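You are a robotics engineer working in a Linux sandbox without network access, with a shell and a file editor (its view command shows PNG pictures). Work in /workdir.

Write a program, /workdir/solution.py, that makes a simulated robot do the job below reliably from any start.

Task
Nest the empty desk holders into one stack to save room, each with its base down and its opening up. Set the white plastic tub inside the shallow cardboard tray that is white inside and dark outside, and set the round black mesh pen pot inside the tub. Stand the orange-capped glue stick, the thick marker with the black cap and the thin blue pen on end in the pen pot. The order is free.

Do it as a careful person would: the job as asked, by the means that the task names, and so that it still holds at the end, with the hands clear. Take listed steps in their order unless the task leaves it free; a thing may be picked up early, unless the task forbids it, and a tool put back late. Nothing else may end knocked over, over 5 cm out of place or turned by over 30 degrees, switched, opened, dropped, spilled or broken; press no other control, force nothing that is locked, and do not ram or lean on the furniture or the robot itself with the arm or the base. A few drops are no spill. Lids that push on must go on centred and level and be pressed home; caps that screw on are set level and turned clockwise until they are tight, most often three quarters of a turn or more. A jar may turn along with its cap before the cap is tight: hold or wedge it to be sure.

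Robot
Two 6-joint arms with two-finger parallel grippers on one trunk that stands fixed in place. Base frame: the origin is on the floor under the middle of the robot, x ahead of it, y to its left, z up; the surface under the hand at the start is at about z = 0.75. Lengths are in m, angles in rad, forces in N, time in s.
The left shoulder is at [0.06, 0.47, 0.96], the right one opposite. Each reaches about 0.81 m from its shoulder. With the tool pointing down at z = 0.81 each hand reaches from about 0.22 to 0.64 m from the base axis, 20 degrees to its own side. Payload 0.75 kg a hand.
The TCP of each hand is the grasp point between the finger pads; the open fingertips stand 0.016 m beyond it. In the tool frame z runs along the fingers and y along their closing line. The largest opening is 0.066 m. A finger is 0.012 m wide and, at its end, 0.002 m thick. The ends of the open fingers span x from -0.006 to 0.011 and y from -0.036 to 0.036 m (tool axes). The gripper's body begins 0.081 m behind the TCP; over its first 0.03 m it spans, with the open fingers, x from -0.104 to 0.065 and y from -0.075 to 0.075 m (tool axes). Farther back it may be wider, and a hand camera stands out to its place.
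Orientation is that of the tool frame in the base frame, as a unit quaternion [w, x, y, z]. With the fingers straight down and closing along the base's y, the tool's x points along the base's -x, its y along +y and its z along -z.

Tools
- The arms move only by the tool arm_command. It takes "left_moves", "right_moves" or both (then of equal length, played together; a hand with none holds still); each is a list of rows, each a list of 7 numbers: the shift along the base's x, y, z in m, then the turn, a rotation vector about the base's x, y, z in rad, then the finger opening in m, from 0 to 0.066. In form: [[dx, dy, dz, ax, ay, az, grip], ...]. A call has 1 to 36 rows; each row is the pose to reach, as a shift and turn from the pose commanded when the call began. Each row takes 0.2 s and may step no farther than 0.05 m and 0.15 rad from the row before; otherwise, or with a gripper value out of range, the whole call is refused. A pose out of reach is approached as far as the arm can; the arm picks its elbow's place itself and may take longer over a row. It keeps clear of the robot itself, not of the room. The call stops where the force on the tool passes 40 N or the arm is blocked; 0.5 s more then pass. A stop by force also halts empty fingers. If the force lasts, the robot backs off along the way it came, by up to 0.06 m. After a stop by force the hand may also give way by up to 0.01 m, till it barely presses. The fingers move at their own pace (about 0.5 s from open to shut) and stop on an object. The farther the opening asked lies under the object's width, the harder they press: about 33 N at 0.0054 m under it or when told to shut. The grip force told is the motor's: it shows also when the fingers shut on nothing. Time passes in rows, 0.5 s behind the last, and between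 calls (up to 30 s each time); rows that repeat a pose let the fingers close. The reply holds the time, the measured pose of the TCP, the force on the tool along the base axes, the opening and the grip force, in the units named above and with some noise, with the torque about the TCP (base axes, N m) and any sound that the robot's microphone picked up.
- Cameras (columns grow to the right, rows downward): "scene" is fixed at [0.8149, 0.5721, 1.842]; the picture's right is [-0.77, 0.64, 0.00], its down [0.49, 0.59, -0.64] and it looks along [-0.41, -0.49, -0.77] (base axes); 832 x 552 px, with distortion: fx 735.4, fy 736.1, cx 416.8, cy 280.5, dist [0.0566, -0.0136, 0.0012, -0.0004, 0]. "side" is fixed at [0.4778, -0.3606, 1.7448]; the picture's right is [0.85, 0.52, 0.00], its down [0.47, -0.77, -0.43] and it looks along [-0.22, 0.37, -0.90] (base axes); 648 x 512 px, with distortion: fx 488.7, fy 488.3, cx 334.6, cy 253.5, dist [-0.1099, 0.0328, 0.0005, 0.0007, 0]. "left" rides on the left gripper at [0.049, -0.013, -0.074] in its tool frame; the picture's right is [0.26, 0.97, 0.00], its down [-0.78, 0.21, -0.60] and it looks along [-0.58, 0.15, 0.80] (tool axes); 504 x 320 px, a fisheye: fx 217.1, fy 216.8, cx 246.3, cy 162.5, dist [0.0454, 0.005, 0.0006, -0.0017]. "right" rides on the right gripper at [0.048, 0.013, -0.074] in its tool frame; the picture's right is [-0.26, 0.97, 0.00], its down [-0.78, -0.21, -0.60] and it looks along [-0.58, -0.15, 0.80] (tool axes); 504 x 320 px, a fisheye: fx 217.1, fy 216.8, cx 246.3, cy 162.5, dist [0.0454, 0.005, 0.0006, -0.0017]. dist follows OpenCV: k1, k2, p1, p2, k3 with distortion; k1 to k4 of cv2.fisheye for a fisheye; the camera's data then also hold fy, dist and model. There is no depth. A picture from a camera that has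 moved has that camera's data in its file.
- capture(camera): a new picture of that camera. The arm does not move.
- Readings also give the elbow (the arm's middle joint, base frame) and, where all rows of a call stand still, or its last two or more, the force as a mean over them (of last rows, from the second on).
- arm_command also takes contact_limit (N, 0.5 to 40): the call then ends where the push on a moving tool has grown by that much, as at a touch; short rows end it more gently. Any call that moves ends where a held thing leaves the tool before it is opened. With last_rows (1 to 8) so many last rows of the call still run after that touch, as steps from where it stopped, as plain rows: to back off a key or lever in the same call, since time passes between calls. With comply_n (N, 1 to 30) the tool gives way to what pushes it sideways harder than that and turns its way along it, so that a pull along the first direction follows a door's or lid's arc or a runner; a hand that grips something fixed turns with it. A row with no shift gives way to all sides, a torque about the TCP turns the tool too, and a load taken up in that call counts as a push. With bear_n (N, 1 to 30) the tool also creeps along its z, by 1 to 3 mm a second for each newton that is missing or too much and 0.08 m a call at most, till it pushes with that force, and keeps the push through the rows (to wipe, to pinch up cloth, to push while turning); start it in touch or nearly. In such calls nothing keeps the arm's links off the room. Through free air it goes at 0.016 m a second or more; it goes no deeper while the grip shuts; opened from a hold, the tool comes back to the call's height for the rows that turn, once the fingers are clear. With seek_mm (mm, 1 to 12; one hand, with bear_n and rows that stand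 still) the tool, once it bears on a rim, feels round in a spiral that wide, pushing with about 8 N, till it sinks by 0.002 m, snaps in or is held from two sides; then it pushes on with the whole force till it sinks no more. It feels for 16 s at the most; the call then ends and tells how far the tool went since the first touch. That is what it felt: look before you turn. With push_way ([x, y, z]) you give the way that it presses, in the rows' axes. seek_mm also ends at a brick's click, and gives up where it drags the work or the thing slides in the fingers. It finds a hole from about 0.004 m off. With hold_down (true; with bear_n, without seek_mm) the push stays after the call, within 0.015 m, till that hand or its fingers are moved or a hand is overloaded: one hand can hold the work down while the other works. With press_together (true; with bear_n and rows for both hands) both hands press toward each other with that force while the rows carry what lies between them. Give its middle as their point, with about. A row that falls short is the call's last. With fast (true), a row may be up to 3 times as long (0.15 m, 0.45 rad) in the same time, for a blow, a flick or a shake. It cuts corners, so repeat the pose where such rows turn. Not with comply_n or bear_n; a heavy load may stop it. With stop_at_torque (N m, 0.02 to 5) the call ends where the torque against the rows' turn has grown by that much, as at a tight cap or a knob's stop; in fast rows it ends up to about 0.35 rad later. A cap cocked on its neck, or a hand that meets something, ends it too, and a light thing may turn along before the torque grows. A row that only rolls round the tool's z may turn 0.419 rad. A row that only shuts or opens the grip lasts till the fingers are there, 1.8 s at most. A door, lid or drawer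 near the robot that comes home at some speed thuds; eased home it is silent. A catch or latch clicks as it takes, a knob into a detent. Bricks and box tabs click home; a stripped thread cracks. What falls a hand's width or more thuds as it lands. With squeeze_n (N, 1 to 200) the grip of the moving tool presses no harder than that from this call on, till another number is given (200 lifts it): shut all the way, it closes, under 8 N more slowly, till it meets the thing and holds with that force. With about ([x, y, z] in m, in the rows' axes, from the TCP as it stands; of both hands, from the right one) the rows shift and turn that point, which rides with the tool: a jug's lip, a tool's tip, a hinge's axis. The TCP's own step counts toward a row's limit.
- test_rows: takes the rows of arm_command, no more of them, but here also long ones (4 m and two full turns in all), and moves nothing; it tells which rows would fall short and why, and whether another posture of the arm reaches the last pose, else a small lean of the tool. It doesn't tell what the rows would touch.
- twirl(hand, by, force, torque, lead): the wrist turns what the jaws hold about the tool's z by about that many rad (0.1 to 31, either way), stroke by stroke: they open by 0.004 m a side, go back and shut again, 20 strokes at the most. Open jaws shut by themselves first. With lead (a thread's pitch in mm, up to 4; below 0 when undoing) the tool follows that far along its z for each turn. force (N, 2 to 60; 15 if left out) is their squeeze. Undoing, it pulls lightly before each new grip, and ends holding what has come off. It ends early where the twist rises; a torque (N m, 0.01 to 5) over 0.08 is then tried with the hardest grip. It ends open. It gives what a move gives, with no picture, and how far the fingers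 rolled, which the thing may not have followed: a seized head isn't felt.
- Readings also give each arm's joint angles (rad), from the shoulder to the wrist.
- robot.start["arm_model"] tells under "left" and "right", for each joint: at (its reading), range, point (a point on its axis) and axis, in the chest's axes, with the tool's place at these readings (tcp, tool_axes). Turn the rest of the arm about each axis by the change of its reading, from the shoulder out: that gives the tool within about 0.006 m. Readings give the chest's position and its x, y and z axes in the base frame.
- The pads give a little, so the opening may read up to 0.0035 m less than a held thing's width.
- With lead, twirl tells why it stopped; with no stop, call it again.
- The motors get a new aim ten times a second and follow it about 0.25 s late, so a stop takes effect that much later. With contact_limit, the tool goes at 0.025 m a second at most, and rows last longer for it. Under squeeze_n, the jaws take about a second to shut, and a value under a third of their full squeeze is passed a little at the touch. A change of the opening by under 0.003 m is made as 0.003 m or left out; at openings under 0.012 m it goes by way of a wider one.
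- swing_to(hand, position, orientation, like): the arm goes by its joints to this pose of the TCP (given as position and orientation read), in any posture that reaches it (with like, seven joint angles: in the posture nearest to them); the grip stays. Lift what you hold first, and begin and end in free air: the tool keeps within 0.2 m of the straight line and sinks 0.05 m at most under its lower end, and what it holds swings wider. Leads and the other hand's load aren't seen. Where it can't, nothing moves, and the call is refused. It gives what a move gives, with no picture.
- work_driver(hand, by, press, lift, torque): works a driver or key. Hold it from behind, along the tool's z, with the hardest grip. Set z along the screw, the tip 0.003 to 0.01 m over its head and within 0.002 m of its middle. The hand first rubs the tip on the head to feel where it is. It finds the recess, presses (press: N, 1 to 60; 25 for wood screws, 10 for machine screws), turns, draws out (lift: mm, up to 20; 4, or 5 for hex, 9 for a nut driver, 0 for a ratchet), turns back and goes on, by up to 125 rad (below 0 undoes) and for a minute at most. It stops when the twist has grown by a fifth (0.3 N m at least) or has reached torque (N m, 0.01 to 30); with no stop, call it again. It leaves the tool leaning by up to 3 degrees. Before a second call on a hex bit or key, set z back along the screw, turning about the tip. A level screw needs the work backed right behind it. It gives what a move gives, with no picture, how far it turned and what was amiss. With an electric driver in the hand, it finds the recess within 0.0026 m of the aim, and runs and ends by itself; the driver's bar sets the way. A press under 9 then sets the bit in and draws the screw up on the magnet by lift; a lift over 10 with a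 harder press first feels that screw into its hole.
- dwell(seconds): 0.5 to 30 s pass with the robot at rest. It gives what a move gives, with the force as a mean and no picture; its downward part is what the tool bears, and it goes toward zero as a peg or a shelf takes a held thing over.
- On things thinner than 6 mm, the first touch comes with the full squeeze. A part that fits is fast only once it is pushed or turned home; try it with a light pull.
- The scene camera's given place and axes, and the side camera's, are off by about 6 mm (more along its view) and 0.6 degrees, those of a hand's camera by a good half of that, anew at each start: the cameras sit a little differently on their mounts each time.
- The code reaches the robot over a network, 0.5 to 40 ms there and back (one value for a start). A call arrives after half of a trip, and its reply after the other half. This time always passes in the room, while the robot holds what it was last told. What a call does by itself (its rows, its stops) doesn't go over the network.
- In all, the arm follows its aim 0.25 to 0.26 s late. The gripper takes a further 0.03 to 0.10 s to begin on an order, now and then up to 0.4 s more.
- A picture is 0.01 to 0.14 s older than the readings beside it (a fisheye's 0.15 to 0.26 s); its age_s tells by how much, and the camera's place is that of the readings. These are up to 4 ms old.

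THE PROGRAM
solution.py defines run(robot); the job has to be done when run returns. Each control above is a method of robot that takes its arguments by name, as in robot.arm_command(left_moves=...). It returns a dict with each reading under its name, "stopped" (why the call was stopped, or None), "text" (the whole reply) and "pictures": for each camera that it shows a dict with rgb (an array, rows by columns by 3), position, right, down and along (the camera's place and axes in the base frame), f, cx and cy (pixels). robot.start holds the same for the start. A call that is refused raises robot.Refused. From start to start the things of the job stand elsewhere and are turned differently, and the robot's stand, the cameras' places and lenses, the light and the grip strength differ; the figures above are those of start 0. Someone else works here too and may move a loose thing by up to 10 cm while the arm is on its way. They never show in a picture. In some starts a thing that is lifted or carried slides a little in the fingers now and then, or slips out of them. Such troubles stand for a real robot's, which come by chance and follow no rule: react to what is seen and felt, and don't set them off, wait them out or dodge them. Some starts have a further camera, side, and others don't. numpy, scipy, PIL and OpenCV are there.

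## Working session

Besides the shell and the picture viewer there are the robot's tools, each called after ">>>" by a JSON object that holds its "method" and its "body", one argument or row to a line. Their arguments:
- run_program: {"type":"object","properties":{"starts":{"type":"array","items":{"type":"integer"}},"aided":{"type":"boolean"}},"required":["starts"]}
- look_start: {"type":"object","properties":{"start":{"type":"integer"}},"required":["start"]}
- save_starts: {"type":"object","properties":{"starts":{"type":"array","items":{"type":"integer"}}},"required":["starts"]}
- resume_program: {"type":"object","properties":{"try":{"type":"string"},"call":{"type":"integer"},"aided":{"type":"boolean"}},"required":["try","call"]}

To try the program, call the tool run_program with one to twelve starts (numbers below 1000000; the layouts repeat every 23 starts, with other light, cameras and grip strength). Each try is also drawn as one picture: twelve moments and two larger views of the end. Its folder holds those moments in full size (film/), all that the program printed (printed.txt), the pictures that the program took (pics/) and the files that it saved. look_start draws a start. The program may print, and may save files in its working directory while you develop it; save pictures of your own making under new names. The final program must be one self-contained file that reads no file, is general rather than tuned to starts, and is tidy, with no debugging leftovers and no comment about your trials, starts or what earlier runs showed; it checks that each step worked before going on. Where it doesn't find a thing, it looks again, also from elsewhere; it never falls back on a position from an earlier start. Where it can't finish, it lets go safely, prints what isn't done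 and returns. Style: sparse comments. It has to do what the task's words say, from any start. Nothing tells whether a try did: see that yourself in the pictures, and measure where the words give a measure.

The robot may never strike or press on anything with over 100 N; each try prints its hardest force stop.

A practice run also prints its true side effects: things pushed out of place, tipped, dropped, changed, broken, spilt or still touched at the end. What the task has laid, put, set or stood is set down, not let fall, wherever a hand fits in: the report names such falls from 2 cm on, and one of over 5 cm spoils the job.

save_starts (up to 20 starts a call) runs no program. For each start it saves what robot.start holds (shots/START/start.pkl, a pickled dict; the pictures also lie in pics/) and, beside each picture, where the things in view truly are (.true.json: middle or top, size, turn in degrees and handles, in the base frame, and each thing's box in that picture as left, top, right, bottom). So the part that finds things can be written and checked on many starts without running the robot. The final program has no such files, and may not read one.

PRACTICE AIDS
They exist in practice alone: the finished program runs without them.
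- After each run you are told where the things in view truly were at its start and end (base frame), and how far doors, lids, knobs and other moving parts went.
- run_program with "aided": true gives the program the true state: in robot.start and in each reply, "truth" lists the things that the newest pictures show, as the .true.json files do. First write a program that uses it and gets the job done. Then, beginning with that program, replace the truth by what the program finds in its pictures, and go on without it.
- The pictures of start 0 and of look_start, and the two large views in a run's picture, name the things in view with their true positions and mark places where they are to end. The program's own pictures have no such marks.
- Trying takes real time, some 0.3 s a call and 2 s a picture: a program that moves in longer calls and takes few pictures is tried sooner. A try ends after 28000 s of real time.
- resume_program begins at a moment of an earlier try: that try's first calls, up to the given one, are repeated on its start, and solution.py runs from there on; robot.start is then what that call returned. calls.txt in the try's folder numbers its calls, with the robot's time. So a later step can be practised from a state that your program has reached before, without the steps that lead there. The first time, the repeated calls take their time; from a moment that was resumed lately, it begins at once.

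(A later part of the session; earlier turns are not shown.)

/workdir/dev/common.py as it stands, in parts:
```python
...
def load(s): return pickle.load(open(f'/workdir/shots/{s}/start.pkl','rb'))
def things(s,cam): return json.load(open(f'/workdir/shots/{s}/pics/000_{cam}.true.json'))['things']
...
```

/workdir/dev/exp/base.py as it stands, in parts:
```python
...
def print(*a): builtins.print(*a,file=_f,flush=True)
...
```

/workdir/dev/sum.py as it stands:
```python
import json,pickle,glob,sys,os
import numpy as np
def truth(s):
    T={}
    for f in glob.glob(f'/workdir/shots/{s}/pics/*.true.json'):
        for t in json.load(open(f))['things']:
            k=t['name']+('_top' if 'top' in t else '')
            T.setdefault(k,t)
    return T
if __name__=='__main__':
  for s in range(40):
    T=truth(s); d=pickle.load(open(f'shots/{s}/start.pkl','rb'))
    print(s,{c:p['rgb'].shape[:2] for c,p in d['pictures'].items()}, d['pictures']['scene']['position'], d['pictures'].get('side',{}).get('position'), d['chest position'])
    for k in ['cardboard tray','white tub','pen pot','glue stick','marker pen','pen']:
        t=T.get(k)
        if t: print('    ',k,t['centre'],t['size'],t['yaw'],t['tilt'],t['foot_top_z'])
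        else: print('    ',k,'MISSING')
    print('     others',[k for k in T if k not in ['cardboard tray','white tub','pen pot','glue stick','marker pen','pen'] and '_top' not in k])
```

```bash
mkdir -p /workdir/dev/src && cd /workdir/dev/src
cat > a_geom.py <<'E'
"""Nests the tub in the tray and the pen pot in the tub, then stands three sticks in the pot."""
import itertools

import cv2
import numpy as np
from scipy.spatial.transform import Rotation

TABLE = 0.75
UP = np.array([0.0, 0.0, 1.0])
rad = np.radians
norm = np.linalg.norm
inv = np.linalg.inv


class Trouble(Exception):
    pass


def rot_y(a):
    c, s = np.cos(a), np.sin(a)
    return np.array([[c, 0, s], [0, 1, 0], [-s, 0, c]])


def rot_z(a):
    c, s = np.cos(a), np.sin(a)
    return np.array([[c, -s, 0], [s, c, 0], [0, 0, 1]])


def rot_vec(v):
    return cv2.Rodrigues(np.asarray(v, float))[0]


def turn_between(A, B):
    return Rotation.from_matrix(B[:3, :3] @ A[:3, :3].T).as_rotvec()


def frame(R=np.eye(3), p=(0, 0, 0)):
    T = np.eye(4)
    T[:3, :3], T[:3, 3] = R, p
    return T


def shifted(T, d):
    return frame(T[:3, :3], T[:3, 3] + d)


def apply(T, points):
    return points @ T[:3, :3].T + T[:3, 3]


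def unit(v):
    return v / (norm(v, axis=-1, keepdims=True) + 1e-12)


def flat(angle):
    return np.array([np.cos(angle), np.sin(angle), 0.0])


def bearing(v):
    return np.arctan2(v[1], v[0])


def tool(heading, tilt=0.0, roll=0.0):
    """Fingers down, then tipped toward the heading about their closing line."""
    return rot_z(heading) @ rot_y(np.pi - tilt) @ rot_z(roll)


def lattice(*axes):
    return np.stack(np.meshgrid(*axes, indexing="ij"), -1).reshape(-1, len(axes))


def box_skin(low, high, step):
    points = lattice(*[np.linspace(a, b, int((b - a) / step) + 2) for a, b in zip(low, high)])
    return points[(np.isclose(points, low) | np.isclose(points, high)).any(1)]


def rounded_loop(a, b, r, z, step):
    """Points and tangents, anticlockwise round a rounded rectangle."""
    angles = (np.arange(4)[:, None] + np.linspace(0, 1, 12)).ravel() * np.pi / 2
    centres = np.repeat([(1, 1), (-1, 1), (-1, -1), (1, -1)], 12, 0) * (a - r, b - r)
    corners = centres + r * np.c_[np.cos(angles), np.sin(angles)]
    corners = np.c_[np.vstack([corners, corners[:1]]), np.full(49, z)]
    run = np.r_[0, np.cumsum(norm(np.diff(corners, axis=0), axis=1) + 1e-9)]
    count = max(int(run[-1] / step), 8)
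    at = (np.arange(count) + 0.5) * run[-1] / count
    points = np.stack([np.interp(at, run, c) for c in corners.T], 1)
    return points, unit(np.roll(points, -1, 0) - np.roll(points, 1, 0))
E
cat > b_arm.py <<'E'


UPPER, FORE, HAND, CRANK = np.hypot(0.3, 0.06), 0.3, 0.1997, np.arctan2(0.06, 0.3)
LOW = np.array([-2.9, -1.7, 0.55, -2.9, 0.2, -2.95])
HIGH = np.array([2.9, 1.15, 2.85, 2.9, 2.1, 2.95])
PLAY = rad([0.17, 0.8, 0.5, 0.15, 0.28, 0.22])
OPEN = 0.066


def hand_skin(opening):
    """Points on the gripper in the tool frame; the fingers come first."""
    parts = []
    for depth in np.arange(0, 0.09, 0.007):
        half, thick = min(0.008 + 0.27 * depth, 0.03), min(0.002 + 0.3 * depth, 0.024)
        across = 0.002 + np.linspace(-half, half, int(half / 0.004) + 1)
        faces = opening / 2 + np.array([0, thick])
        parts.append(lattice(across, np.r_[faces, -faces], [0.016 - depth]))
    return np.vstack(parts), BODY


BODY = np.vstack([
    box_skin((-0.032, -0.075, -0.12), (0.032, 0.075, -0.078), 0.016),
    box_skin((0.035, -0.03, -0.1), (0.066, 0.03, -0.066), 0.016),
    box_skin((-0.104, -0.025, -0.14), (-0.05, 0.025, -0.085), 0.016),
    *[rounded_loop(r, r, r, z, 0.016)[0] for r in (0.05, 0.085) for z in (-0.145, -0.19)]])


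class Arm:
    """Joint angles here are the true ones: the readings plus the estimated offsets."""

    def __init__(self, robot, name):
        self.robot, self.name = robot, name
        self.side = 1 if name == "left" else -1
        self.shoulder = np.array([0.06, 0.47 * self.side, 0.96])
        self.offset = np.zeros(6)
        self.slack = np.zeros(6)
        self.opening = OPEN
        self.note(robot.start)

    def note(self, reply):
        j, s = reply[self.name + "_joint angles"], -self.side
        self.read = np.array([s * j[0], j[1], j[3], s * j[4], j[5], s * j[6]])
        self.width = reply[self.name + "_grip_width"]

    @property
    def q(self):
        return self.read + self.offset

    @property
    def pose(self):
        return self.fk(self.q)

    def elbow(self, q):
        return self.shoulder + UPPER * (rot_z(q[0]) @ rot_y(q[1] + CRANK))[:, 2]

    def fk(self, q):
        fore = rot_z(q[0]) @ rot_y(q[1] + q[2])
        R = fore @ rot_z(q[3]) @ rot_y(q[4]) @ rot_z(q[5])
        return frame(R, self.elbow(q) + FORE * fore[:, 2] + HAND * R[:, 2])

    def ik(self, T):
        w = T[:3, 3] - HAND * T[:3, 2] - self.shoulder
        cosine = (w @ w - UPPER ** 2 - FORE ** 2) / (2 * UPPER * FORE)
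        if abs(cosine) >= 1:
            return None
        bend = np.arccos(cosine)
        pitch = np.arctan2(norm(w[:2]), w[2]) - np.arctan2(FORE * np.sin(bend), UPPER + FORE * cosine)
        M = (rot_z(bearing(w)) @ rot_y(pitch + bend)).T @ T[:3, :3]
        q = np.array([bearing(w), pitch - CRANK, bend + CRANK, np.arctan2(M[1, 2], M[0, 2]),
                      np.arccos(np.clip(M[2, 2], -1, 1)), np.arctan2(M[2, 1], -M[2, 0])])
        return q if (q > LOW).all() and (q < HIGH).all() else None

    @staticmethod
    def strain(q):
        """Cost of a posture that is near a limit, stretched out or straight in the wrist."""
        low = np.maximum(LOW + [0.3, 0.3, 0.65, 0.3, 0.35, 0.15] - q, 0)
        high = np.maximum(q - HIGH + [0.3, 0.2, 0.35, 0.3, 0.2, 0.15], 0)
        return 8 * (low @ low + high @ high) + 0.05 * abs(q[3])

    def line(self, A, B):
        turn, shift = turn_between(A, B), B[:3, 3] - A[:3, 3]
        count = int(max(norm(shift) / 0.015, norm(turn) / 0.08)) + 1
        path = []
        for s in np.arange(1, count + 1) / count:
            q = self.ik(frame(rot_vec(s * turn) @ A[:3, :3], A[:3, 3] + s * shift))
            if q is None or path and abs(q - path[-1]).max() > 0.4:
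                return None
            path.append(q)
        return path

    @staticmethod
    def sweep(q0, q1):
        count = int((abs(q1 - q0) * [2, 2, 2, 1, 1, 1]).max() / 0.08) + 1
        return list(np.linspace(q0, q1, count + 1)[1:])

    def aim(self, q, slack):
        """The pose to command so that the soft joints come to rest at q."""
        sag = -0.05 * norm(self.fk(q)[:2, 3] - self.shoulder[:2])
        return self.fk(q - self.offset + slack + [0, sag, 0, 0, 0, 0])

    def pace(self, path, step):
        path = np.array([self.q, *path])
        poses = [self.fk(q) for q in path]
        spans = [max(norm(B[:3, 3] - A[:3, 3]), norm(turn_between(A, B)) / 3.6, abs(dq).max() / 5)
                 for A, B, dq in zip(poses, poses[1:], np.diff(path, axis=0))]
        run = np.r_[0, np.cumsum(spans)]
        at = np.linspace(0, run[-1], int(run[-1] / step) + 2)[1:]
        return list(np.stack([np.interp(at, run, joint) for joint in path.T], 1))

    def command(self, rows, **options):
        reply = self.robot.arm_command(**{self.name + "_moves": np.array(rows).tolist()}, **options)
        self.note(reply)
        return reply["stopped"]

    def follow(self, path, step=0.026, **options):
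        """Moves along a joint path, leading each joint by its stiction; tells what stopped it."""
        goals = self.pace(path, step)
        goals.append(goals[-1])
        while goals:
            last, slack, rows = self.q, self.slack, []
            start = self.aim(last, slack)
            for goal in goals[:36]:
                slack = np.clip(slack + 4 * (goal - last), -PLAY, PLAY)
                last, T = goal, self.aim(goal, slack)
                rows.append([*(T[:3, 3] - start[:3, 3]), *turn_between(start, T), self.opening])
            goals = goals[36:]
            stopped = self.command(rows, **options)
            self.slack = np.zeros(6) if stopped else np.clip(slack + last - self.q, -PLAY, PLAY)
            if stopped:
                return stopped
        return None

    def grip(self, opening):
        self.opening = float(np.clip(opening, 0, OPEN))
        self.command([[0, 0, 0, 0, 0, 0, self.opening]] * 4)
E
cat > c_things.py <<'E'


class Bin:
    """An open holder; its frame lies in the middle of its base."""

    def __init__(self, name, half, corner, height, lip=0.001, taper=0.0):
        self.name, self.half, self.corner = name, np.array(half), corner
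        self.height, self.lip, self.taper = height, lip, taper
        self.pose = None
        self.skin = np.vstack([self.loop(z, (height - z) * taper + lip * (z < height), 0.012)[0]
                               for z in np.linspace(0, height, 6)])

    def loop(self, z, inset, step):
        return rounded_loop(*(self.half - inset), max(self.corner - inset, 0), z, step)

    def beyond(self, local):
        """How far points in this frame lie outside the rim, seen from above."""
        d = abs(local[..., :2]) - self.half + self.corner
        return norm(np.maximum(d, 0), axis=-1) + np.minimum(d.max(-1), 0) - self.corner

    def gap(self, points):
        local = apply(inv(self.pose), points)
        out, above = self.beyond(local), local[..., 2] - self.height
        wall = abs(out + self.lip + self.taper * np.maximum(-above, 0))
        rim = np.maximum(abs(out + self.lip / 2) - self.lip / 2, 0)
        return np.minimum(np.hypot(wall, np.maximum(above, 0)), np.hypot(rim, above))


class Rod:
    """A stick along its own z; its frame lies in its middle."""

    def __init__(self, name, length, radius):
        self.name, self.length, self.radius = name, length, radius
        self.pose = None
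        self.skin = np.vstack([rounded_loop(radius, radius, radius, z, 0.008)[0]
                               for z in np.linspace(-length / 2, length / 2, 15)])

    def gap(self, points):
        local = apply(inv(self.pose), points)
        out, past = norm(local[..., :2], axis=-1) - self.radius, abs(local[..., 2]) - self.length / 2
        return np.hypot(np.maximum(out, 0), np.maximum(past, 0)) + np.minimum(np.maximum(out, past), 0)

    @property
    def standing(self):
        return abs(self.pose[2, 2]) > 0.7


class Desk:
    def __init__(self):
        self.tray = Bin("cardboard tray", (0.2035, 0.1255), 0.002, 0.046)
        self.tub = Bin("white tub", (0.135, 0.085), 0.036, 0.1, lip=0.008, taper=0.13)
        self.pot = Bin("pen pot", (0.04, 0.04), 0.04, 0.098, lip=0.002)
        self.glue = Rod("glue stick", 0.097, 0.0125)
        self.marker = Rod("marker", 0.135, 0.009)
        self.pen = Rod("blue pen", 0.142, 0.0053)
        self.things = [self.tray, self.tub, self.pot, self.glue, self.marker, self.pen]
        self.clutter = np.zeros((0, 3))

    def gap(self, points, skip=()):
        """Distance of each point from the robot's deck and the things on the desk."""
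        gaps = np.hypot(np.maximum(points[..., 0] - 0.178, 0), np.maximum(points[..., 2] - 0.836, 0))
        for thing in self.things:
            if thing.pose is not None and thing not in skip:
                gaps = np.minimum(gaps, thing.gap(points))
        for x, y, top in self.clutter:
            out = np.hypot(points[..., 0] - x, points[..., 1] - y) - 0.032
            gaps = np.minimum(gaps, np.hypot(np.maximum(out, 0), np.maximum(points[..., 2] - top, 0)))
        return gaps
E
cat > d_plan.py <<'E'


def squeeze_cost(gap, wanted):
    return 10 * max(1 - gap / wanted, 0) ** 2


class Planner:
    def __init__(self, desk, arms):
        self.desk, self.arms = desk, arms

    def hand_cost(self, T, opening, thing):
        """Cost of the hand's nearness to everything but the thing, at T and on the way down to it."""
        fingers, body = (apply(T, part) for part in hand_skin(opening))
        cost = squeeze_cost(body[:, 2].min() - TABLE, 0.02)
        for points, skip, wanted in ((fingers, [thing], 0.012), (body, [], 0.025)):
            points = points[points[:, 2] < TABLE + 0.17]
            if len(points):
                column = points + np.array([0, 0.012, 0.03])[:, None, None] * UP
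                cost += squeeze_cost(self.desk.gap(column, skip).min(), wanted)
        return cost

    def grasps(self, thing):
        """Yields (kind, cost, TCP pose, opening); grasps of one kind leave the same ways to set down."""
        T, rolls = thing.pose, (0, np.pi)
        if isinstance(thing, Bin):
            is_round = thing.half[0] == thing.corner
            for k, turn, tilt, roll in itertools.product(range(16) if is_round else (4, 12), (1, -1),
                                                         rad([0, 12, 24, 36]), rolls):
                out = flat(k * np.pi / 8)
                point = out * (thing.half[1] - 0.8 * thing.lip) + (thing.height - 0.01) * UP
                R = tool(k * np.pi / 8 + turn * np.pi / 2, tilt, roll)
                yield (0 if is_round else k, turn, tilt, roll), tilt + roll / 8, T @ frame(R, point), 0.04
        elif thing.standing:
            top = T[:3, 3] + (thing.length / 2 - 0.012) * T[:3, 2] * np.sign(T[2, 2])
            for heading, tilt, roll in itertools.product(np.arange(16) * np.pi / 8, rad([0, 12, 24, 36]), rolls):
                yield (tilt, roll), tilt + roll / 8, frame(tool(heading, tilt, roll), top), 0.056
        else:
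            for end, tilt, roll in itertools.product((1, -1), rad([20, 28, 35, 42]), rolls):
                R = tool(bearing(end * T[:3, 2]), tilt, roll)
                corner = T[:3, 3] - end * (thing.length / 2 - 0.022) * T[:3, 2]
                corner[2] = TABLE + 0.001
                tips = hand_skin(0)[0] @ R.T
                point = corner - tips[tips[:, 2].argmin()] * [1, 1, 1]
                yield (end, tilt, roll), roll / 4, frame(R, point), 2 * thing.radius + 0.024

    def seats(self, thing, hold):
        """Yields (cost, pose) for the held thing in the holder where it belongs."""
        desk = self.desk
        if thing is desk.tub:
            for x, y, turn in itertools.product(np.linspace(-0.04, 0.04, 7), (-0.015, 0, 0.015), (0, np.pi)):
                T = desk.tray.pose @ frame(rot_z(turn), (x, y, 0.001))
                yield 8 * abs(x) + 20 * abs(y) + self.far_cost(T, 0.62), T
            return
        if thing is desk.pot:
            for x, y in itertools.product(np.linspace(-0.045, 0.045, 5), (0,)):
                for turn in np.arange(24) * np.pi / 12:
                    T = desk.tub.pose @ frame(rot_z(turn), (x, y, 0.003))
                    yield 6 * abs(x) + self.far_cost(T, 0.6), T
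            return
        up = hold[:3, 2] * -np.sign(hold[:3, 2] @ hold[:3, 3])
        ahead = unit(UP - up[2] * up) if abs(up[2]) < 0.99 else unit(np.cross(up, [0, 1, 0]))
        upright = np.array([ahead, np.cross(up, ahead), up]) @ hold[:3, :3]
        floor = desk.pot.pose[:3, 3] + 0.002 * UP
        outward = bearing(floor - self.arms["left"].shoulder)
        spots = [np.zeros(3)] + [r * flat(a) for r in (0.011, 0.02) for a in np.arange(12) * np.pi / 6]
        leans = [0] if thing is desk.glue else rad([0, 6, 12])
        for heading, lean in itertools.product(outward + rad(np.arange(-60, 61, 15)), leans):
            R = rot_z(heading) @ rot_y(lean)
            poses = [frame(R @ upright, floor + spot + R[:, 2] * thing.length / 2) for spot in spots]
            for spot, T in zip(spots, poses):
                gap = desk.gap(apply(T, thing.skin), [thing]).min()
                cost = squeeze_cost(gap, 0.012) + 2 * lean
                if thing is desk.glue:
                    cost += 60 * abs(norm(spot) - 0.011)
                if cost < 8:
                    yield cost, T

    def far_cost(self, T, easy):
        return 20 * max(norm(T[:2, 3] - self.arms["left"].shoulder[:2]) - easy, 0)

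    def rise(self, thing):
        """How far a thing has to be lifted to pass over the rim of its holder."""
        return 0.065 if thing is self.desk.tub else 0.118

    def best_seat(self, arm, thing, hold, near=None):
        """(cost, TCP pose) of the best way to set the held thing down, or None."""
        options = []
        for cost, seat in self.seats(thing, hold):
            T = seat @ inv(hold)
            q, above = arm.ik(T), arm.ik(shifted(T, self.rise(thing) * UP))
            if q is not None and above is not None and abs(q - above).max() < 1.2:
                cost += arm.strain(q) + arm.strain(above) / 2
                options.append((cost + (0 if near is None else 0.4 * abs(above - near).max()), T))
        best = None
        for cost, T in sorted(options, key=lambda option: option[0])[:60]:
            if best and cost >= best[0]:
                break
            cost += self.hand_cost(T, self.release(thing), thing)
            if not best or cost < best[0]:
                best = cost, T
        return best

    @staticmethod
    def release(thing):
        return 2 * thing.radius + 0.012 if isinstance(thing, Rod) else 0.024

    def best_grasp(self, arm, thing):
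        """(cost, TCP pose, opening) of the best grasp that also lets the thing be set down, or None."""
        options = []
        for kind, cost, T, opening in self.grasps(thing):
            q, above = arm.ik(T), arm.ik(shifted(T, 0.12 * UP))
            if q is not None and above is not None and abs(q - above).max() < 1.2:
                cost += arm.strain(q) + arm.strain(above) / 2 + 0.1 * abs(q[5])
                options.append((cost, kind, T, opening))
        best, onward = None, {}
        for cost, kind, T, opening in sorted(options, key=lambda option: option[0]):
            if best and cost >= best[0]:
                break
            cost += self.hand_cost(T, opening, thing)
            if best and cost >= best[0]:
                continue
            if kind not in onward:
                onward[kind] = self.best_seat(arm, thing, inv(T) @ thing.pose)
            if onward[kind]:
                cost += onward[kind][0] + 0.15 * abs(arm.ik(T) - arm.ik(onward[kind][1])).max()
                if not best or cost < best[0]:
                    best = cost, T, opening
        return best

    def path_gap(self, arm, path, thing, hold):
        skin = np.vstack(hand_skin(arm.opening))
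        if thing:
            skin = np.vstack([skin, apply(hold, thing.skin)])
        points = np.vstack([apply(arm.fk(q), skin) for q in path])
        points = points[points[:, 2] < TABLE + 0.2]
        if not len(points):
            return 0.1
        return min(self.desk.gap(points, [thing]).min(), points[:, 2].min() - TABLE)

    def route(self, arm, goal, thing=None, hold=None):
        """A joint path to the pose that keeps the hand and its load in free air."""
        start, best = arm.pose, (0.004, None)
        wanted = 0.8 * min(0.025, *(self.path_gap(arm, [q], thing, hold) for q in (arm.q, arm.ik(goal))))
        for lift in (0, 0.02, 0.05, 0.09, 0.14):
            top = max(start[2, 3], goal[2, 3]) + lift
            for first, last in ((top - start[2, 3], top - goal[2, 3]), (top - start[2, 3], 0)):
                A, B = shifted(start, first * UP), shifted(goal, last * UP)
                up, down = arm.line(start, A) if first else [arm.q], arm.line(B, goal)
                if up is None or down is None or arm.ik(B) is None:
                    continue
                for across in (arm.line(A, B), arm.sweep(up[-1], arm.ik(B))):
                    if across and abs(across[0] - up[-1]).max() < 0.4:
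                        gap = self.path_gap(arm, up + across + down, thing, hold)
                        if gap >= wanted:
                            return up + across + down
                        best = max(best, (gap, up + across + down), key=lambda option: option[0])
        return best[1]
E
cat > ../plan_test.py <<'E'
import sys,time,pickle
src=''.join(open(f'/workdir/dev/src/{f}.py').read() for f in ('a_geom','b_arm','c_things','d_plan')); exec(src)
from sum import truth
np.set_printoptions(precision=2,suppress=True,linewidth=200)
def set_truth(desk,T):
    for th,k in zip(desk.things,['cardboard tray','white tub','pen pot','glue stick','marker pen','pen']):
        t=T[k]; c=np.array(t['centre']); a=rad(t['yaw'])
        if th is desk.tray: th.pose=frame(rot_z(a+np.pi/2),[c[0],c[1],.75])
        elif isinstance(th,Bin): th.pose=frame(rot_z(a),[c[0],c[1],t['foot_top_z'][0]])
        elif th is desk.glue: th.pose=frame(np.eye(3),c)
        else: th.pose=frame(rot_z(a)@rot_y(np.pi/2),c)
    desk.clutter=np.array([[*T['rubber stamp']['centre'][:2],.828]])
class Rb: pass
def desc(T): return f"h{np.degrees(bearing(T[:3,2])):5.0f} t{np.degrees(np.arccos(-T[2,2])):3.0f} {'camlow' if T[2,0]<0 else 'camhi '}"
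if __name__=='__main__':
  for s in (map(int,sys.argv[1:]) if len(sys.argv)>1 else range(23)):
    T=truth(s)
    if 'cardboard tray' not in T: T=dict(truth(s+23 if s+23<40 else s),**T)
    if 'cardboard tray' not in T: continue
    r=Rb(); r.start=pickle.load(open(f'/workdir/shots/{s}/start.pkl','rb'))
    desk=Desk(); set_truth(desk,T); arms={n:Arm(r,n) for n in('left','right')}; P=Planner(desk,arms); out=[]
    for th in desk.things[1:]:
        arm=arms['right' if th is desk.tub else 'left']; t0=time.time()
        g=P.best_grasp(arm,th); t1=time.time()
        if not g: print(s,th.name,'NO GRASP'); break
        hold=inv(g[1])@th.pose; up=shifted(g[1],P.rise(th)*UP); arm.read=arm.ik(up)
        c,Tp=P.best_seat(arm,th,hold,arm.q); t2=time.time(); arm.opening=.01
        path=P.route(arm,shifted(Tp,P.rise(th)*UP),th,hold)
        print(s,f'{th.name:11s} cost {g[0]:4.1f} hand {P.hand_cost(g[1],g[2],th):4.1f}',desc(g[1]),arm.ik(g[1])[2:],f'| {c:4.1f} hand {P.hand_cost(Tp,P.release(th),th):4.1f}',desc(Tp),arm.ik(Tp)[2:],'path',path and len(path),f't {t1-t0:.1f} {t2-t1:.1f} {time.time()-t2:.1f}')
        th.pose=Tp@hold
E
cd .. && time python3 plan_test.py 0 1 3 13 18
```

```text
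0 white tub   cost  0.8 hand  0.0 h  -12 t  0 camlow [ 2.45 -0.    0.74  0.3 ] |  1.0 hand  0.0 h   -5 t  0 camlow [ 1.71 -0.    0.99  0.87] path 22 t 0.1 0.0 0.0
0 pen pot     cost  1.5 hand  0.0 h -107 t 24 camlow [ 2.47 -0.68  0.68  1.91] |  1.2 hand  0.0 h  -95 t 24 camlow [ 1.22 -0.29  0.84  0.72] path 26 t 0.4 0.0 0.0
0 glue stick  cost  6.9 hand  0.0 h  -67 t 24 camlow [ 2.11 -0.57  0.5   1.16] |  6.6 hand  5.6 h  -64 t 24 camlow [ 1.09 -0.    0.82  0.  ] path 25 t 0.7 0.1 0.0
0 marker      cost  3.0 hand  0.3 h  -18 t 42 camlow [ 1.64  1.35  0.3  -1.69] |  2.2 hand  0.7 h  -94 t 48 camhi  [ 1.57 -1.12  0.57 -1.57] path 37 t 1.0 0.1 0.0
0 blue pen    cost  7.5 hand  0.0 h  -55 t 20 camhi  [ 2.1  -0.27  0.26 -2.7 ] |  6.1 hand  4.9 h   -4 t 70 camlow [ 1.14  1.33  1.27 -2.01] path 43 t 0.3 0.1 0.0
1 white tub   cost  1.4 hand  0.0 h   -2 t  0 camlow [ 2.45 -0.    0.74  0.01] |  1.6 hand  0.0 h   -7 t  0 camlow [ 1.84 -0.    0.94  0.86] path 21 t 0.1 0.0 0.0
1 pen pot     cost  2.5 hand  0.0 h  159 t 36 camhi  [ 1.72 -0.16  1.5  -0.22] |  2.0 hand  0.0 h  -97 t 36 camhi  [ 1.25 -0.57  0.66 -2.16] path 26 t 0.3 0.0 0.0
1 glue stick  cost 10.4 hand  0.0 h  -45 t 24 camlow [ 1.53 -0.12  0.61  0.25] | 10.1 hand  7.6 h  -66 t 24 camlow [ 0.95 -0.    0.88  0.  ] path 23 t 0.6 0.1 0.0
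1 marker NO GRASP
3 white tub   cost  0.5 hand  0.0 h   -4 t 12 camlow [ 2.34 -0.2   0.57  0.7 ] |  0.5 hand  0.0 h   -0 t 12 camlow [ 1.2  -0.18  1.08  0.92] path 31 t 0.0 0.0 0.0
3 pen pot     cost  1.0 hand  0.0 h  -39 t 12 camlow [ 2.56 -0.13  0.49  0.42] |  1.0 hand  0.0 h  -15 t 12 camlow [ 1.2   0.15  1.05 -0.73] path 26 t 0.3 0.0 0.0
3 glue stick  cost  6.6 hand  0.0 h  -45 t 12 camhi  [ 1.1  -0.06  1.04 -2.85] |  5.2 hand  3.7 h  -69 t 12 camhi  [ 1.08 -0.07  1.06 -2.83] path 18 t 0.7 0.1 0.0
3 marker NO GRASP
13 white tub   cost  0.5 hand  0.0 h   17 t 12 camlow [ 1.75 -0.03  0.75  0.1 ] |  0.5 hand  0.0 h    7 t 12 camlow [ 1.19 -0.17  1.08  0.9 ] path 17 t 0.0 0.0 0.0
13 pen pot     cost  0.4 hand  0.0 h  -22 t  0 camlow [ 2.63  0.    0.71 -0.03] |  0.6 hand  0.0 h   12 t  0 camlow [ 1.29  0.    1.18 -1.12] path 26 t 0.1 0.0 0.0
13 glue stick  cost  6.4 hand  0.0 h  -45 t 12 camlow [ 2.27  0.08  0.54 -0.28] |  6.4 hand  5.9 h  -37 t 12 camlow [ 1.27  0.07  0.98 -0.31] path 17 t 1.0 0.1 0.0
13 marker      cost  8.0 hand  0.4 h  -62 t 20 camlow [ 2.07 -0.61  0.43  1.3 ] |  7.8 hand  6.1 h  -82 t 70 camhi  [ 2.03 -2.06  0.88 -0.53] path 45 t 0.3 0.2 0.0
13 blue pen    cost  5.8 hand  0.0 h -178 t 35 camhi  [ 1.28 -0.13  1.57 -0.18] |  5.4 hand  1.3 h    8 t 55 camlow [ 1.42  1.09  1.14 -1.96] path None t 0.8 0.1 0.0
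18 white tub   cost  2.4 hand  0.0 h   -8 t 12 camlow [ 2.12 -0.12  0.62  0.45] |  2.3 hand  0.0 h   -3 t 12 camlow [ 1.28 -0.16  1.02  0.8 ] path 23 t 0.1 0.0 0.0
18 pen pot     cost  4.0 hand  0.0 h  163 t 36 camhi  [ 1.52 -0.26  1.56 -0.38] |  3.7 hand  0.0 h  -93 t 36 camhi  [ 0.97 -0.57  0.87 -2.08] path 25 t 0.3 0.0 0.0
18 glue stick  cost 11.3 hand  0.0 h  -67 t 36 camhi  [ 1.7  -0.84  0.58 -1.73] | 10.2 hand  9.3 h  -68 t 36 camhi  [ 1.05 -0.32  0.64 -2.62] path 19 t 0.5 0.1 0.0
18 marker      cost 22.8 hand 19.7 h   18 t 42 camlow [ 0.93  0.84  0.96 -1.58] |  2.1 hand  0.0 h  -83 t 48 camhi  [ 1.   -0.79  0.68 -2.01] path 24 t 0.6 0.1 0.0
18 blue pen    cost  4.2 hand  0.0 h  -13 t 42 camlow [ 2.34  2.38  0.45 -2.79] |  3.8 hand  1.6 h  -83 t 48 camhi  [ 1.02 -0.81  0.72 -1.96] path 38 t 0.5 0.1 0.0
real	0m12.767s
user	0m12.832s
sys	0m0.068s
```

```bash
cd /workdir/dev && python3 - <<'E'
s=open('src/d_plan.py').read()
s=s.replace("""            for end, tilt, roll in itertools.product((1, -1), rad([20, 28, 35, 42]), rolls):
                R = tool(bearing(end * T[:3, 2]), tilt, roll)
                corner = T[:3, 3] - end * (thing.length / 2 - 0.022) * T[:3, 2]
                corner[2] = TABLE + 0.001
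                tips = hand_skin(0)[0] @ R.T
                point = corner - tips[tips[:, 2].argmin()] * [1, 1, 1]
                yield (end, tilt, roll), roll / 4, frame(R, point), 2 * thing.radius + 0.024
""","""            opening, banks = 2 * thing.radius + 0.022, np.linspace(-35, 35, 5) * thing.radius
            for end, tilt, roll, bank in itertools.product((1, -1), rad([21, 28, 35, 42]), rolls, banks):
                along = end * T[:3, 2]
                R = rot_vec(bank * along) @ tool(bearing(along), tilt, roll)
                point = T[:3, 3] - (thing.length / 2 - 0.014) * along
                upward = unit(np.cross(R[:, 1], along))
                lowest = (point + hand_skin(opening)[0] @ R.T)[:, 2].min()
                point += upward * (TABLE + 0.001 - lowest) / upward[2]
                yield (end, tilt, roll), roll / 4 + 12 * bank ** 2, frame(R, point), opening
""")
s=s.replace("(thing.length / 2 - 0.012) * T[:3, 2] * np.sign","(thing.length / 2 - 0.005) * T[:3, 2] * np.sign")
s=s.replace("arm.ik(shifted(T, 0.12 * UP))","arm.ik(shifted(T, 0.06 * UP))")
s=s.replace("2 * thing.radius + 0.012 if","2 * thing.radius + 0.009 if")
s=s.replace("[:60]:","[:150]:")
open('src/d_plan.py','w').write(s)
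E
time python3 plan_test.py | cut -c1-175 | grep -v -e 'white tub' -e 'pen pot'
```

```text
0 glue stick  cost  3.6 hand  0.0 h  -67 t 24 camlow [ 2.1  -0.55  0.52  1.14] |  3.3 hand  2.2 h  -64 t 24 camlow [ 1.08 -0.    0.83  0.  ] path 25 t 0.9 0.1 0.0
0 marker      cost  1.0 hand  0.0 h  -18 t 28 camlow [ 1.48  0.43  0.48 -0.76] |  1.2 hand  0.0 h -109 t 62 camhi  [ 1.51 -1.42  0.89 -1.11] path 36 t 0.3 0.1 0.0
0 blue pen    cost  6.3 hand  0.0 h  -74 t 30 camlow [ 2.19 -1.28  0.32  1.48] |  5.7 hand  1.0 h -124 t 62 camhi  [ 1.08 -1.17  1.24 -1.27] path 37 t 1.2 0.1 0.0
1 glue stick  cost  6.6 hand  0.0 h    0 t 24 camhi  [1.43 0.39 0.8  2.16] |  5.7 hand  2.7 h  -51 t 24 camhi  [0.92 0.15 0.94 2.78] path 23 t 0.8 0.1 0.0
1 marker NO GRASP
2 glue stick  cost  2.7 hand  0.0 h   23 t 12 camhi  [1.71 0.2  0.84 2.21] |  2.0 hand  1.1 h  -35 t 12 camhi  [1.3  0.07 0.97 2.83] path 21 t 1.6 0.1 0.0
2 marker NO GRASP
3 glue stick  cost  3.1 hand  0.0 h  -23 t 24 camlow [ 1.37  0.11  0.69 -0.24] |  2.7 hand  2.5 h  -54 t 24 camlow [ 1.3   0.    0.73 -0.  ] path 18 t 1.2 0.2 0.0
3 marker      cost  2.1 hand  0.5 h   54 t 23 camlow [ 1.35  0.46  1.04 -2.26] |  1.4 hand  0.1 h  -99 t 69 camhi  [ 1.69 -1.61  1.   -0.86] path 28 t 0.6 0.1 0.0
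3 blue pen    cost  5.8 hand  0.0 h   40 t 28 camlow [ 2.18  0.84  0.68 -2.22] |  6.3 hand  1.8 h    6 t 62 camhi  [1.28 1.2  1.21 1.16] path 48 t 1.5 0.2 0.0
4 glue stick  cost  3.1 hand  0.0 h  -67 t 24 camlow [ 2.12 -0.55  0.52  1.13] |  2.7 hand  2.3 h  -55 t 24 camlow [ 1.36  0.    0.71 -0.  ] path 19 t 1.4 0.2 0.0
4 marker      cost  1.2 hand  0.0 h  -17 t 28 camlow [ 1.6   0.37  0.39 -0.6 ] |  1.2 hand  0.0 h -100 t 62 camhi  [ 1.71 -1.48  0.91 -0.98] path 37 t 0.5 0.1 0.0
4 blue pen    cost  5.7 hand  0.0 h  -87 t 36 camlow [ 2.02 -0.87  0.88  2.68] |  5.0 hand  1.0 h    5 t 55 camhi  [1.32 1.07 1.17 1.24] path 45 t 2.6 0.2 0.0
5 glue stick  cost  3.4 hand  0.0 h  -23 t 24 camlow [ 2.08  0.48  0.48 -0.95] |  3.1 hand  2.5 h  -53 t 24 camlow [ 1.21  0.    0.78 -0.  ] path 15 t 1.2 0.2 0.0
5 marker      cost  1.1 hand  0.0 h   10 t 28 camlow [ 1.45  0.59  0.64 -1.21] |  1.3 hand  0.0 h -113 t 62 camhi  [ 1.34 -1.23  1.17 -1.14] path 32 t 0.8 0.1 0.0
5 blue pen    cost  5.2 hand  0.0 h  -78 t 22 camlow [ 2.44 -0.98  0.41  1.75] |  5.0 hand  1.3 h    7 t 69 camhi  [1.21 1.31 1.27 1.12] path 45 t 2.0 0.2 0.0
6 glue stick  cost  2.9 hand  0.0 h  -67 t 12 camhi  [ 1.55 -0.19  0.92 -2.2 ] |  2.2 hand  1.1 h  -66 t 12 camhi  [ 1.21 -0.07  1.02 -2.83] path 20 t 1.5 0.1 0.0
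6 marker NO GRASP
7 glue stick  cost  2.8 hand  0.0 h  -23 t 24 camlow [ 1.94  0.03  0.43 -0.06] |  2.4 hand  2.1 h  -58 t 24 camlow [ 1.26  0.    0.75 -0.  ] path 25 t 1.3 0.2 0.0
7 marker      cost  1.5 hand  0.0 h  -29 t 23 camlow [ 1.45  0.1   0.54 -0.62] |  1.4 hand  0.0 h  -88 t 69 camhi  [ 1.87 -1.98  0.79 -0.68] path 35 t 0.6 0.1 0.0
7 blue pen    cost  6.1 hand  0.1 h   89 t 21 camlow [ 1.39  0.29  1.22 -2.43] |  6.2 hand  2.4 h -118 t 69 camhi  [ 1.24 -1.32  1.27 -1.1 ] path 30 t 0.8 0.2 0.0
8 glue stick  cost  2.6 hand  0.0 h  -23 t 24 camlow [ 1.76  0.04  0.51 -0.07] |  2.3 hand  2.0 h  -58 t 24 camlow [ 1.26  0.    0.75 -0.  ] path 24 t 1.3 0.2 0.0
8 marker      cost 10.0 hand  7.2 h  -20 t 27 camlow [ 1.7   0.5   0.39 -1.58] |  1.4 hand  0.0 h  -88 t 69 camhi  [ 1.88 -1.98  0.8  -0.68] path 31 t 0.7 0.1 0.0
8 blue pen    cost  5.6 hand  0.0 h   94 t 28 camlow [ 1.51  0.37  1.24 -2.5 ] |  5.7 hand  2.0 h -118 t 62 camhi  [ 1.23 -1.19  1.22 -1.19] path 30 t 1.8 0.2 0.0
9 glue stick  cost  3.3 hand  0.0 h   45 t 12 camhi  [2.13 0.29 0.8  1.53] |  2.8 hand  1.1 h  -38 t 12 camhi  [1.12 0.07 1.06 2.83] path 22 t 1.4 0.1 0.0
9 marker NO GRASP
10 glue stick  cost  3.1 hand  0.0 h   23 t 12 camhi  [2.   0.26 0.78 1.9 ] |  2.5 hand  1.1 h  -39 t 12 camhi  [1.14 0.07 1.05 2.83] path 19 t 1.4 0.1 0.0
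10 marker NO GRASP
12 glue stick  cost  4.0 hand  0.0 h  -45 t 24 camlow [ 1.5  -0.01  0.63  0.02] |  3.8 hand  2.1 h  -63 t 24 camlow [ 0.98 -0.    0.88  0.  ] path 16 t 0.9 0.1 0.0
12 marker      cost  1.3 hand  0.0 h  -21 t 29 camlow [ 1.38  0.4   0.51 -1.03] |  1.2 hand  0.0 h  -93 t 62 camhi  [ 1.66 -1.7   0.64 -1.01] path 34 t 0.5 0.1 0.0
12 blue pen    cost  6.7 hand  0.0 h   57 t 28 camlow [ 2.06  0.61  0.87 -2.4 ] |  6.8 hand  2.1 h -123 t 62 camhi  [ 0.97 -1.16  1.25 -1.33] path 31 t 2.7 0.1 0.0
13 glue stick  cost  2.7 hand  0.0 h    0 t 12 camhi  [2.19 0.28 0.71 1.86] |  2.1 hand  1.1 h  -37 t 12 camhi  [1.32 0.07 0.96 2.82] path 16 t 1.5 0.1 0.0
13 marker NO GRASP
14 glue stick  cost  2.8 hand  0.0 h  -45 t 24 camlow [ 1.89 -0.04  0.46  0.07] |  2.5 hand  1.9 h  -60 t 24 camlow [ 1.14 -0.    0.81  0.  ] path 17 t 1.1 0.2 0.0
14 marker      cost  1.0 hand  0.0 h    7 t 28 camlow [ 1.49  0.63  0.68 -1.37] |  1.2 hand  0.0 h -105 t 62 camhi  [ 1.55 -1.43  0.9  -1.09] path 33 t 0.8 0.1 0.0
14 blue pen    cost  5.8 hand  0.0 h   39 t 28 camlow [ 1.79  0.66  0.86 -2.07] |  5.9 hand  2.0 h -120 t 62 camhi  [ 1.12 -1.18  1.23 -1.25] path 30 t 1.3 0.2 0.0
15 glue stick  cost  3.4 hand  0.0 h    0 t 24 camlow [ 2.17  0.49  0.44 -0.93] |  3.0 hand  2.5 h  -53 t 24 camlow [ 1.26  0.    0.75 -0.  ] path 24 t 1.3 0.2 0.0
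15 marker      cost  3.2 hand  2.2 h   -6 t 21 camlow [ 1.17  0.24  0.76 -0.62] |  1.4 hand  0.0 h    7 t 69 camhi  [1.38 1.35 1.23 1.02] path 47 t 0.7 0.1 0.0
15 blue pen    cost  1.8 hand  0.0 h  -40 t 21 camlow [ 1.97 -0.37  0.34  0.66] |  2.5 hand  1.2 h -113 t 69 camhi  [ 1.3  -1.32  1.26 -1.07] path 38 t 0.7 0.1 0.0
16 glue stick  cost  3.2 hand  0.0 h   45 t 12 camhi  [1.96 0.27 0.83 1.69] |  2.6 hand  1.1 h  -39 t 12 camhi  [1.14 0.07 1.05 2.83] path 24 t 1.4 0.1 0.0
16 marker NO GRASP
17 glue stick  cost  2.7 hand  0.0 h  -45 t 24 camlow [ 1.83 -0.14  0.49  0.28] |  2.3 hand  2.1 h  -58 t 24 camlow [ 1.32  0.    0.72 -0.  ] path 17 t 1.3 0.2 0.0
17 marker      cost  1.1 hand  0.0 h   -4 t 28 camlow [ 1.59  0.59  0.49 -1.08] |  1.2 hand  0.0 h -103 t 62 camhi  [ 1.68 -1.47  0.9  -1.  ] path 35 t 0.5 0.1 0.0
17 blue pen    cost  5.8 hand  0.3 h  142 t 36 camlow [1.49 0.07 1.5  2.91] |  4.9 hand  1.1 h    2 t 55 camhi  [1.28 1.07 1.17 1.26] path None t 1.3 0.1 0.0
18 glue stick  cost 10.1 hand  0.0 h  -67 t 36 camhi  [ 1.69 -0.82  0.59 -1.75] |  9.0 hand  6.6 h  -68 t 36 camhi  [ 0.96 -0.29  0.69 -2.66] path 20 t 0.6 0.1 0.0
18 marker NO GRASP
19 glue stick  cost  3.0 hand  0.0 h    0 t 24 camlow [ 2.    0.52  0.57 -1.11] |  2.6 hand  2.1 h  -58 t 24 camlow [ 1.2   0.    0.78 -0.  ] path 21 t 1.2 0.2 0.0
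19 marker      cost  1.9 hand  0.3 h  -15 t 23 camlow [ 1.49  0.3   0.57 -1.07] |  1.4 hand  0.0 h  -88 t 69 camhi  [ 1.83 -1.96  0.78 -0.71] path 33 t 0.4 0.1 0.0
19 blue pen    cost  6.1 hand  0.0 h  142 t 28 camhi  [1.61 0.04 1.31 0.07] |  5.7 hand  1.9 h    2 t 62 camlow [ 1.18  1.19  1.22 -1.92] path 38 t 1.4 0.2 0.0
20 glue stick  cost  3.1 hand  0.0 h  -45 t 24 camlow [ 1.78 -0.1   0.5   0.2 ] |  2.8 hand  2.4 h  -54 t 24 camlow [ 1.26  0.    0.75 -0.  ] path 14 t 1.2 0.2 0.0
20 marker      cost  1.2 hand  0.0 h   35 t 28 camlow [ 1.71  0.71  0.76 -1.8 ] |  1.3 hand  0.0 h -114 t 62 camhi  [ 1.38 -1.24  1.16 -1.11] path 30 t 0.9 0.1 0.0
20 blue pen    cost  5.5 hand  0.0 h  -96 t 21 camlow [ 2.12 -0.58  0.71  2.14] |  5.7 hand  1.9 h    6 t 69 camhi  [1.25 1.32 1.27 1.09] path 43 t 2.5 0.2 0.0
21 glue stick  cost  3.1 hand  0.0 h    0 t 24 camlow [ 2.19  0.54  0.46 -1.06] |  2.7 hand  2.1 h  -57 t 24 camlow [ 1.21  0.    0.77 -0.  ] path 24 t 1.2 0.2 0.0
21 marker      cost  1.5 hand  0.0 h  -34 t 23 camlow [ 1.58  0.04  0.47 -0.5 ] |  1.4 hand  0.2 h -102 t 69 camhi  [ 1.63 -1.6   0.99 -0.9 ] path 34 t 0.5 0.1 0.0
21 blue pen    cost  5.6 hand  0.0 h   13 t 28 camlow [ 2.03  0.93  0.54 -1.66] |  5.6 hand  1.6 h -117 t 62 camhi  [ 1.18 -1.18  1.22 -1.22] path 33 t 2.0 0.2 0.0
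real	1m19.099s
user	1m19.121s
sys	0m0.080s
```

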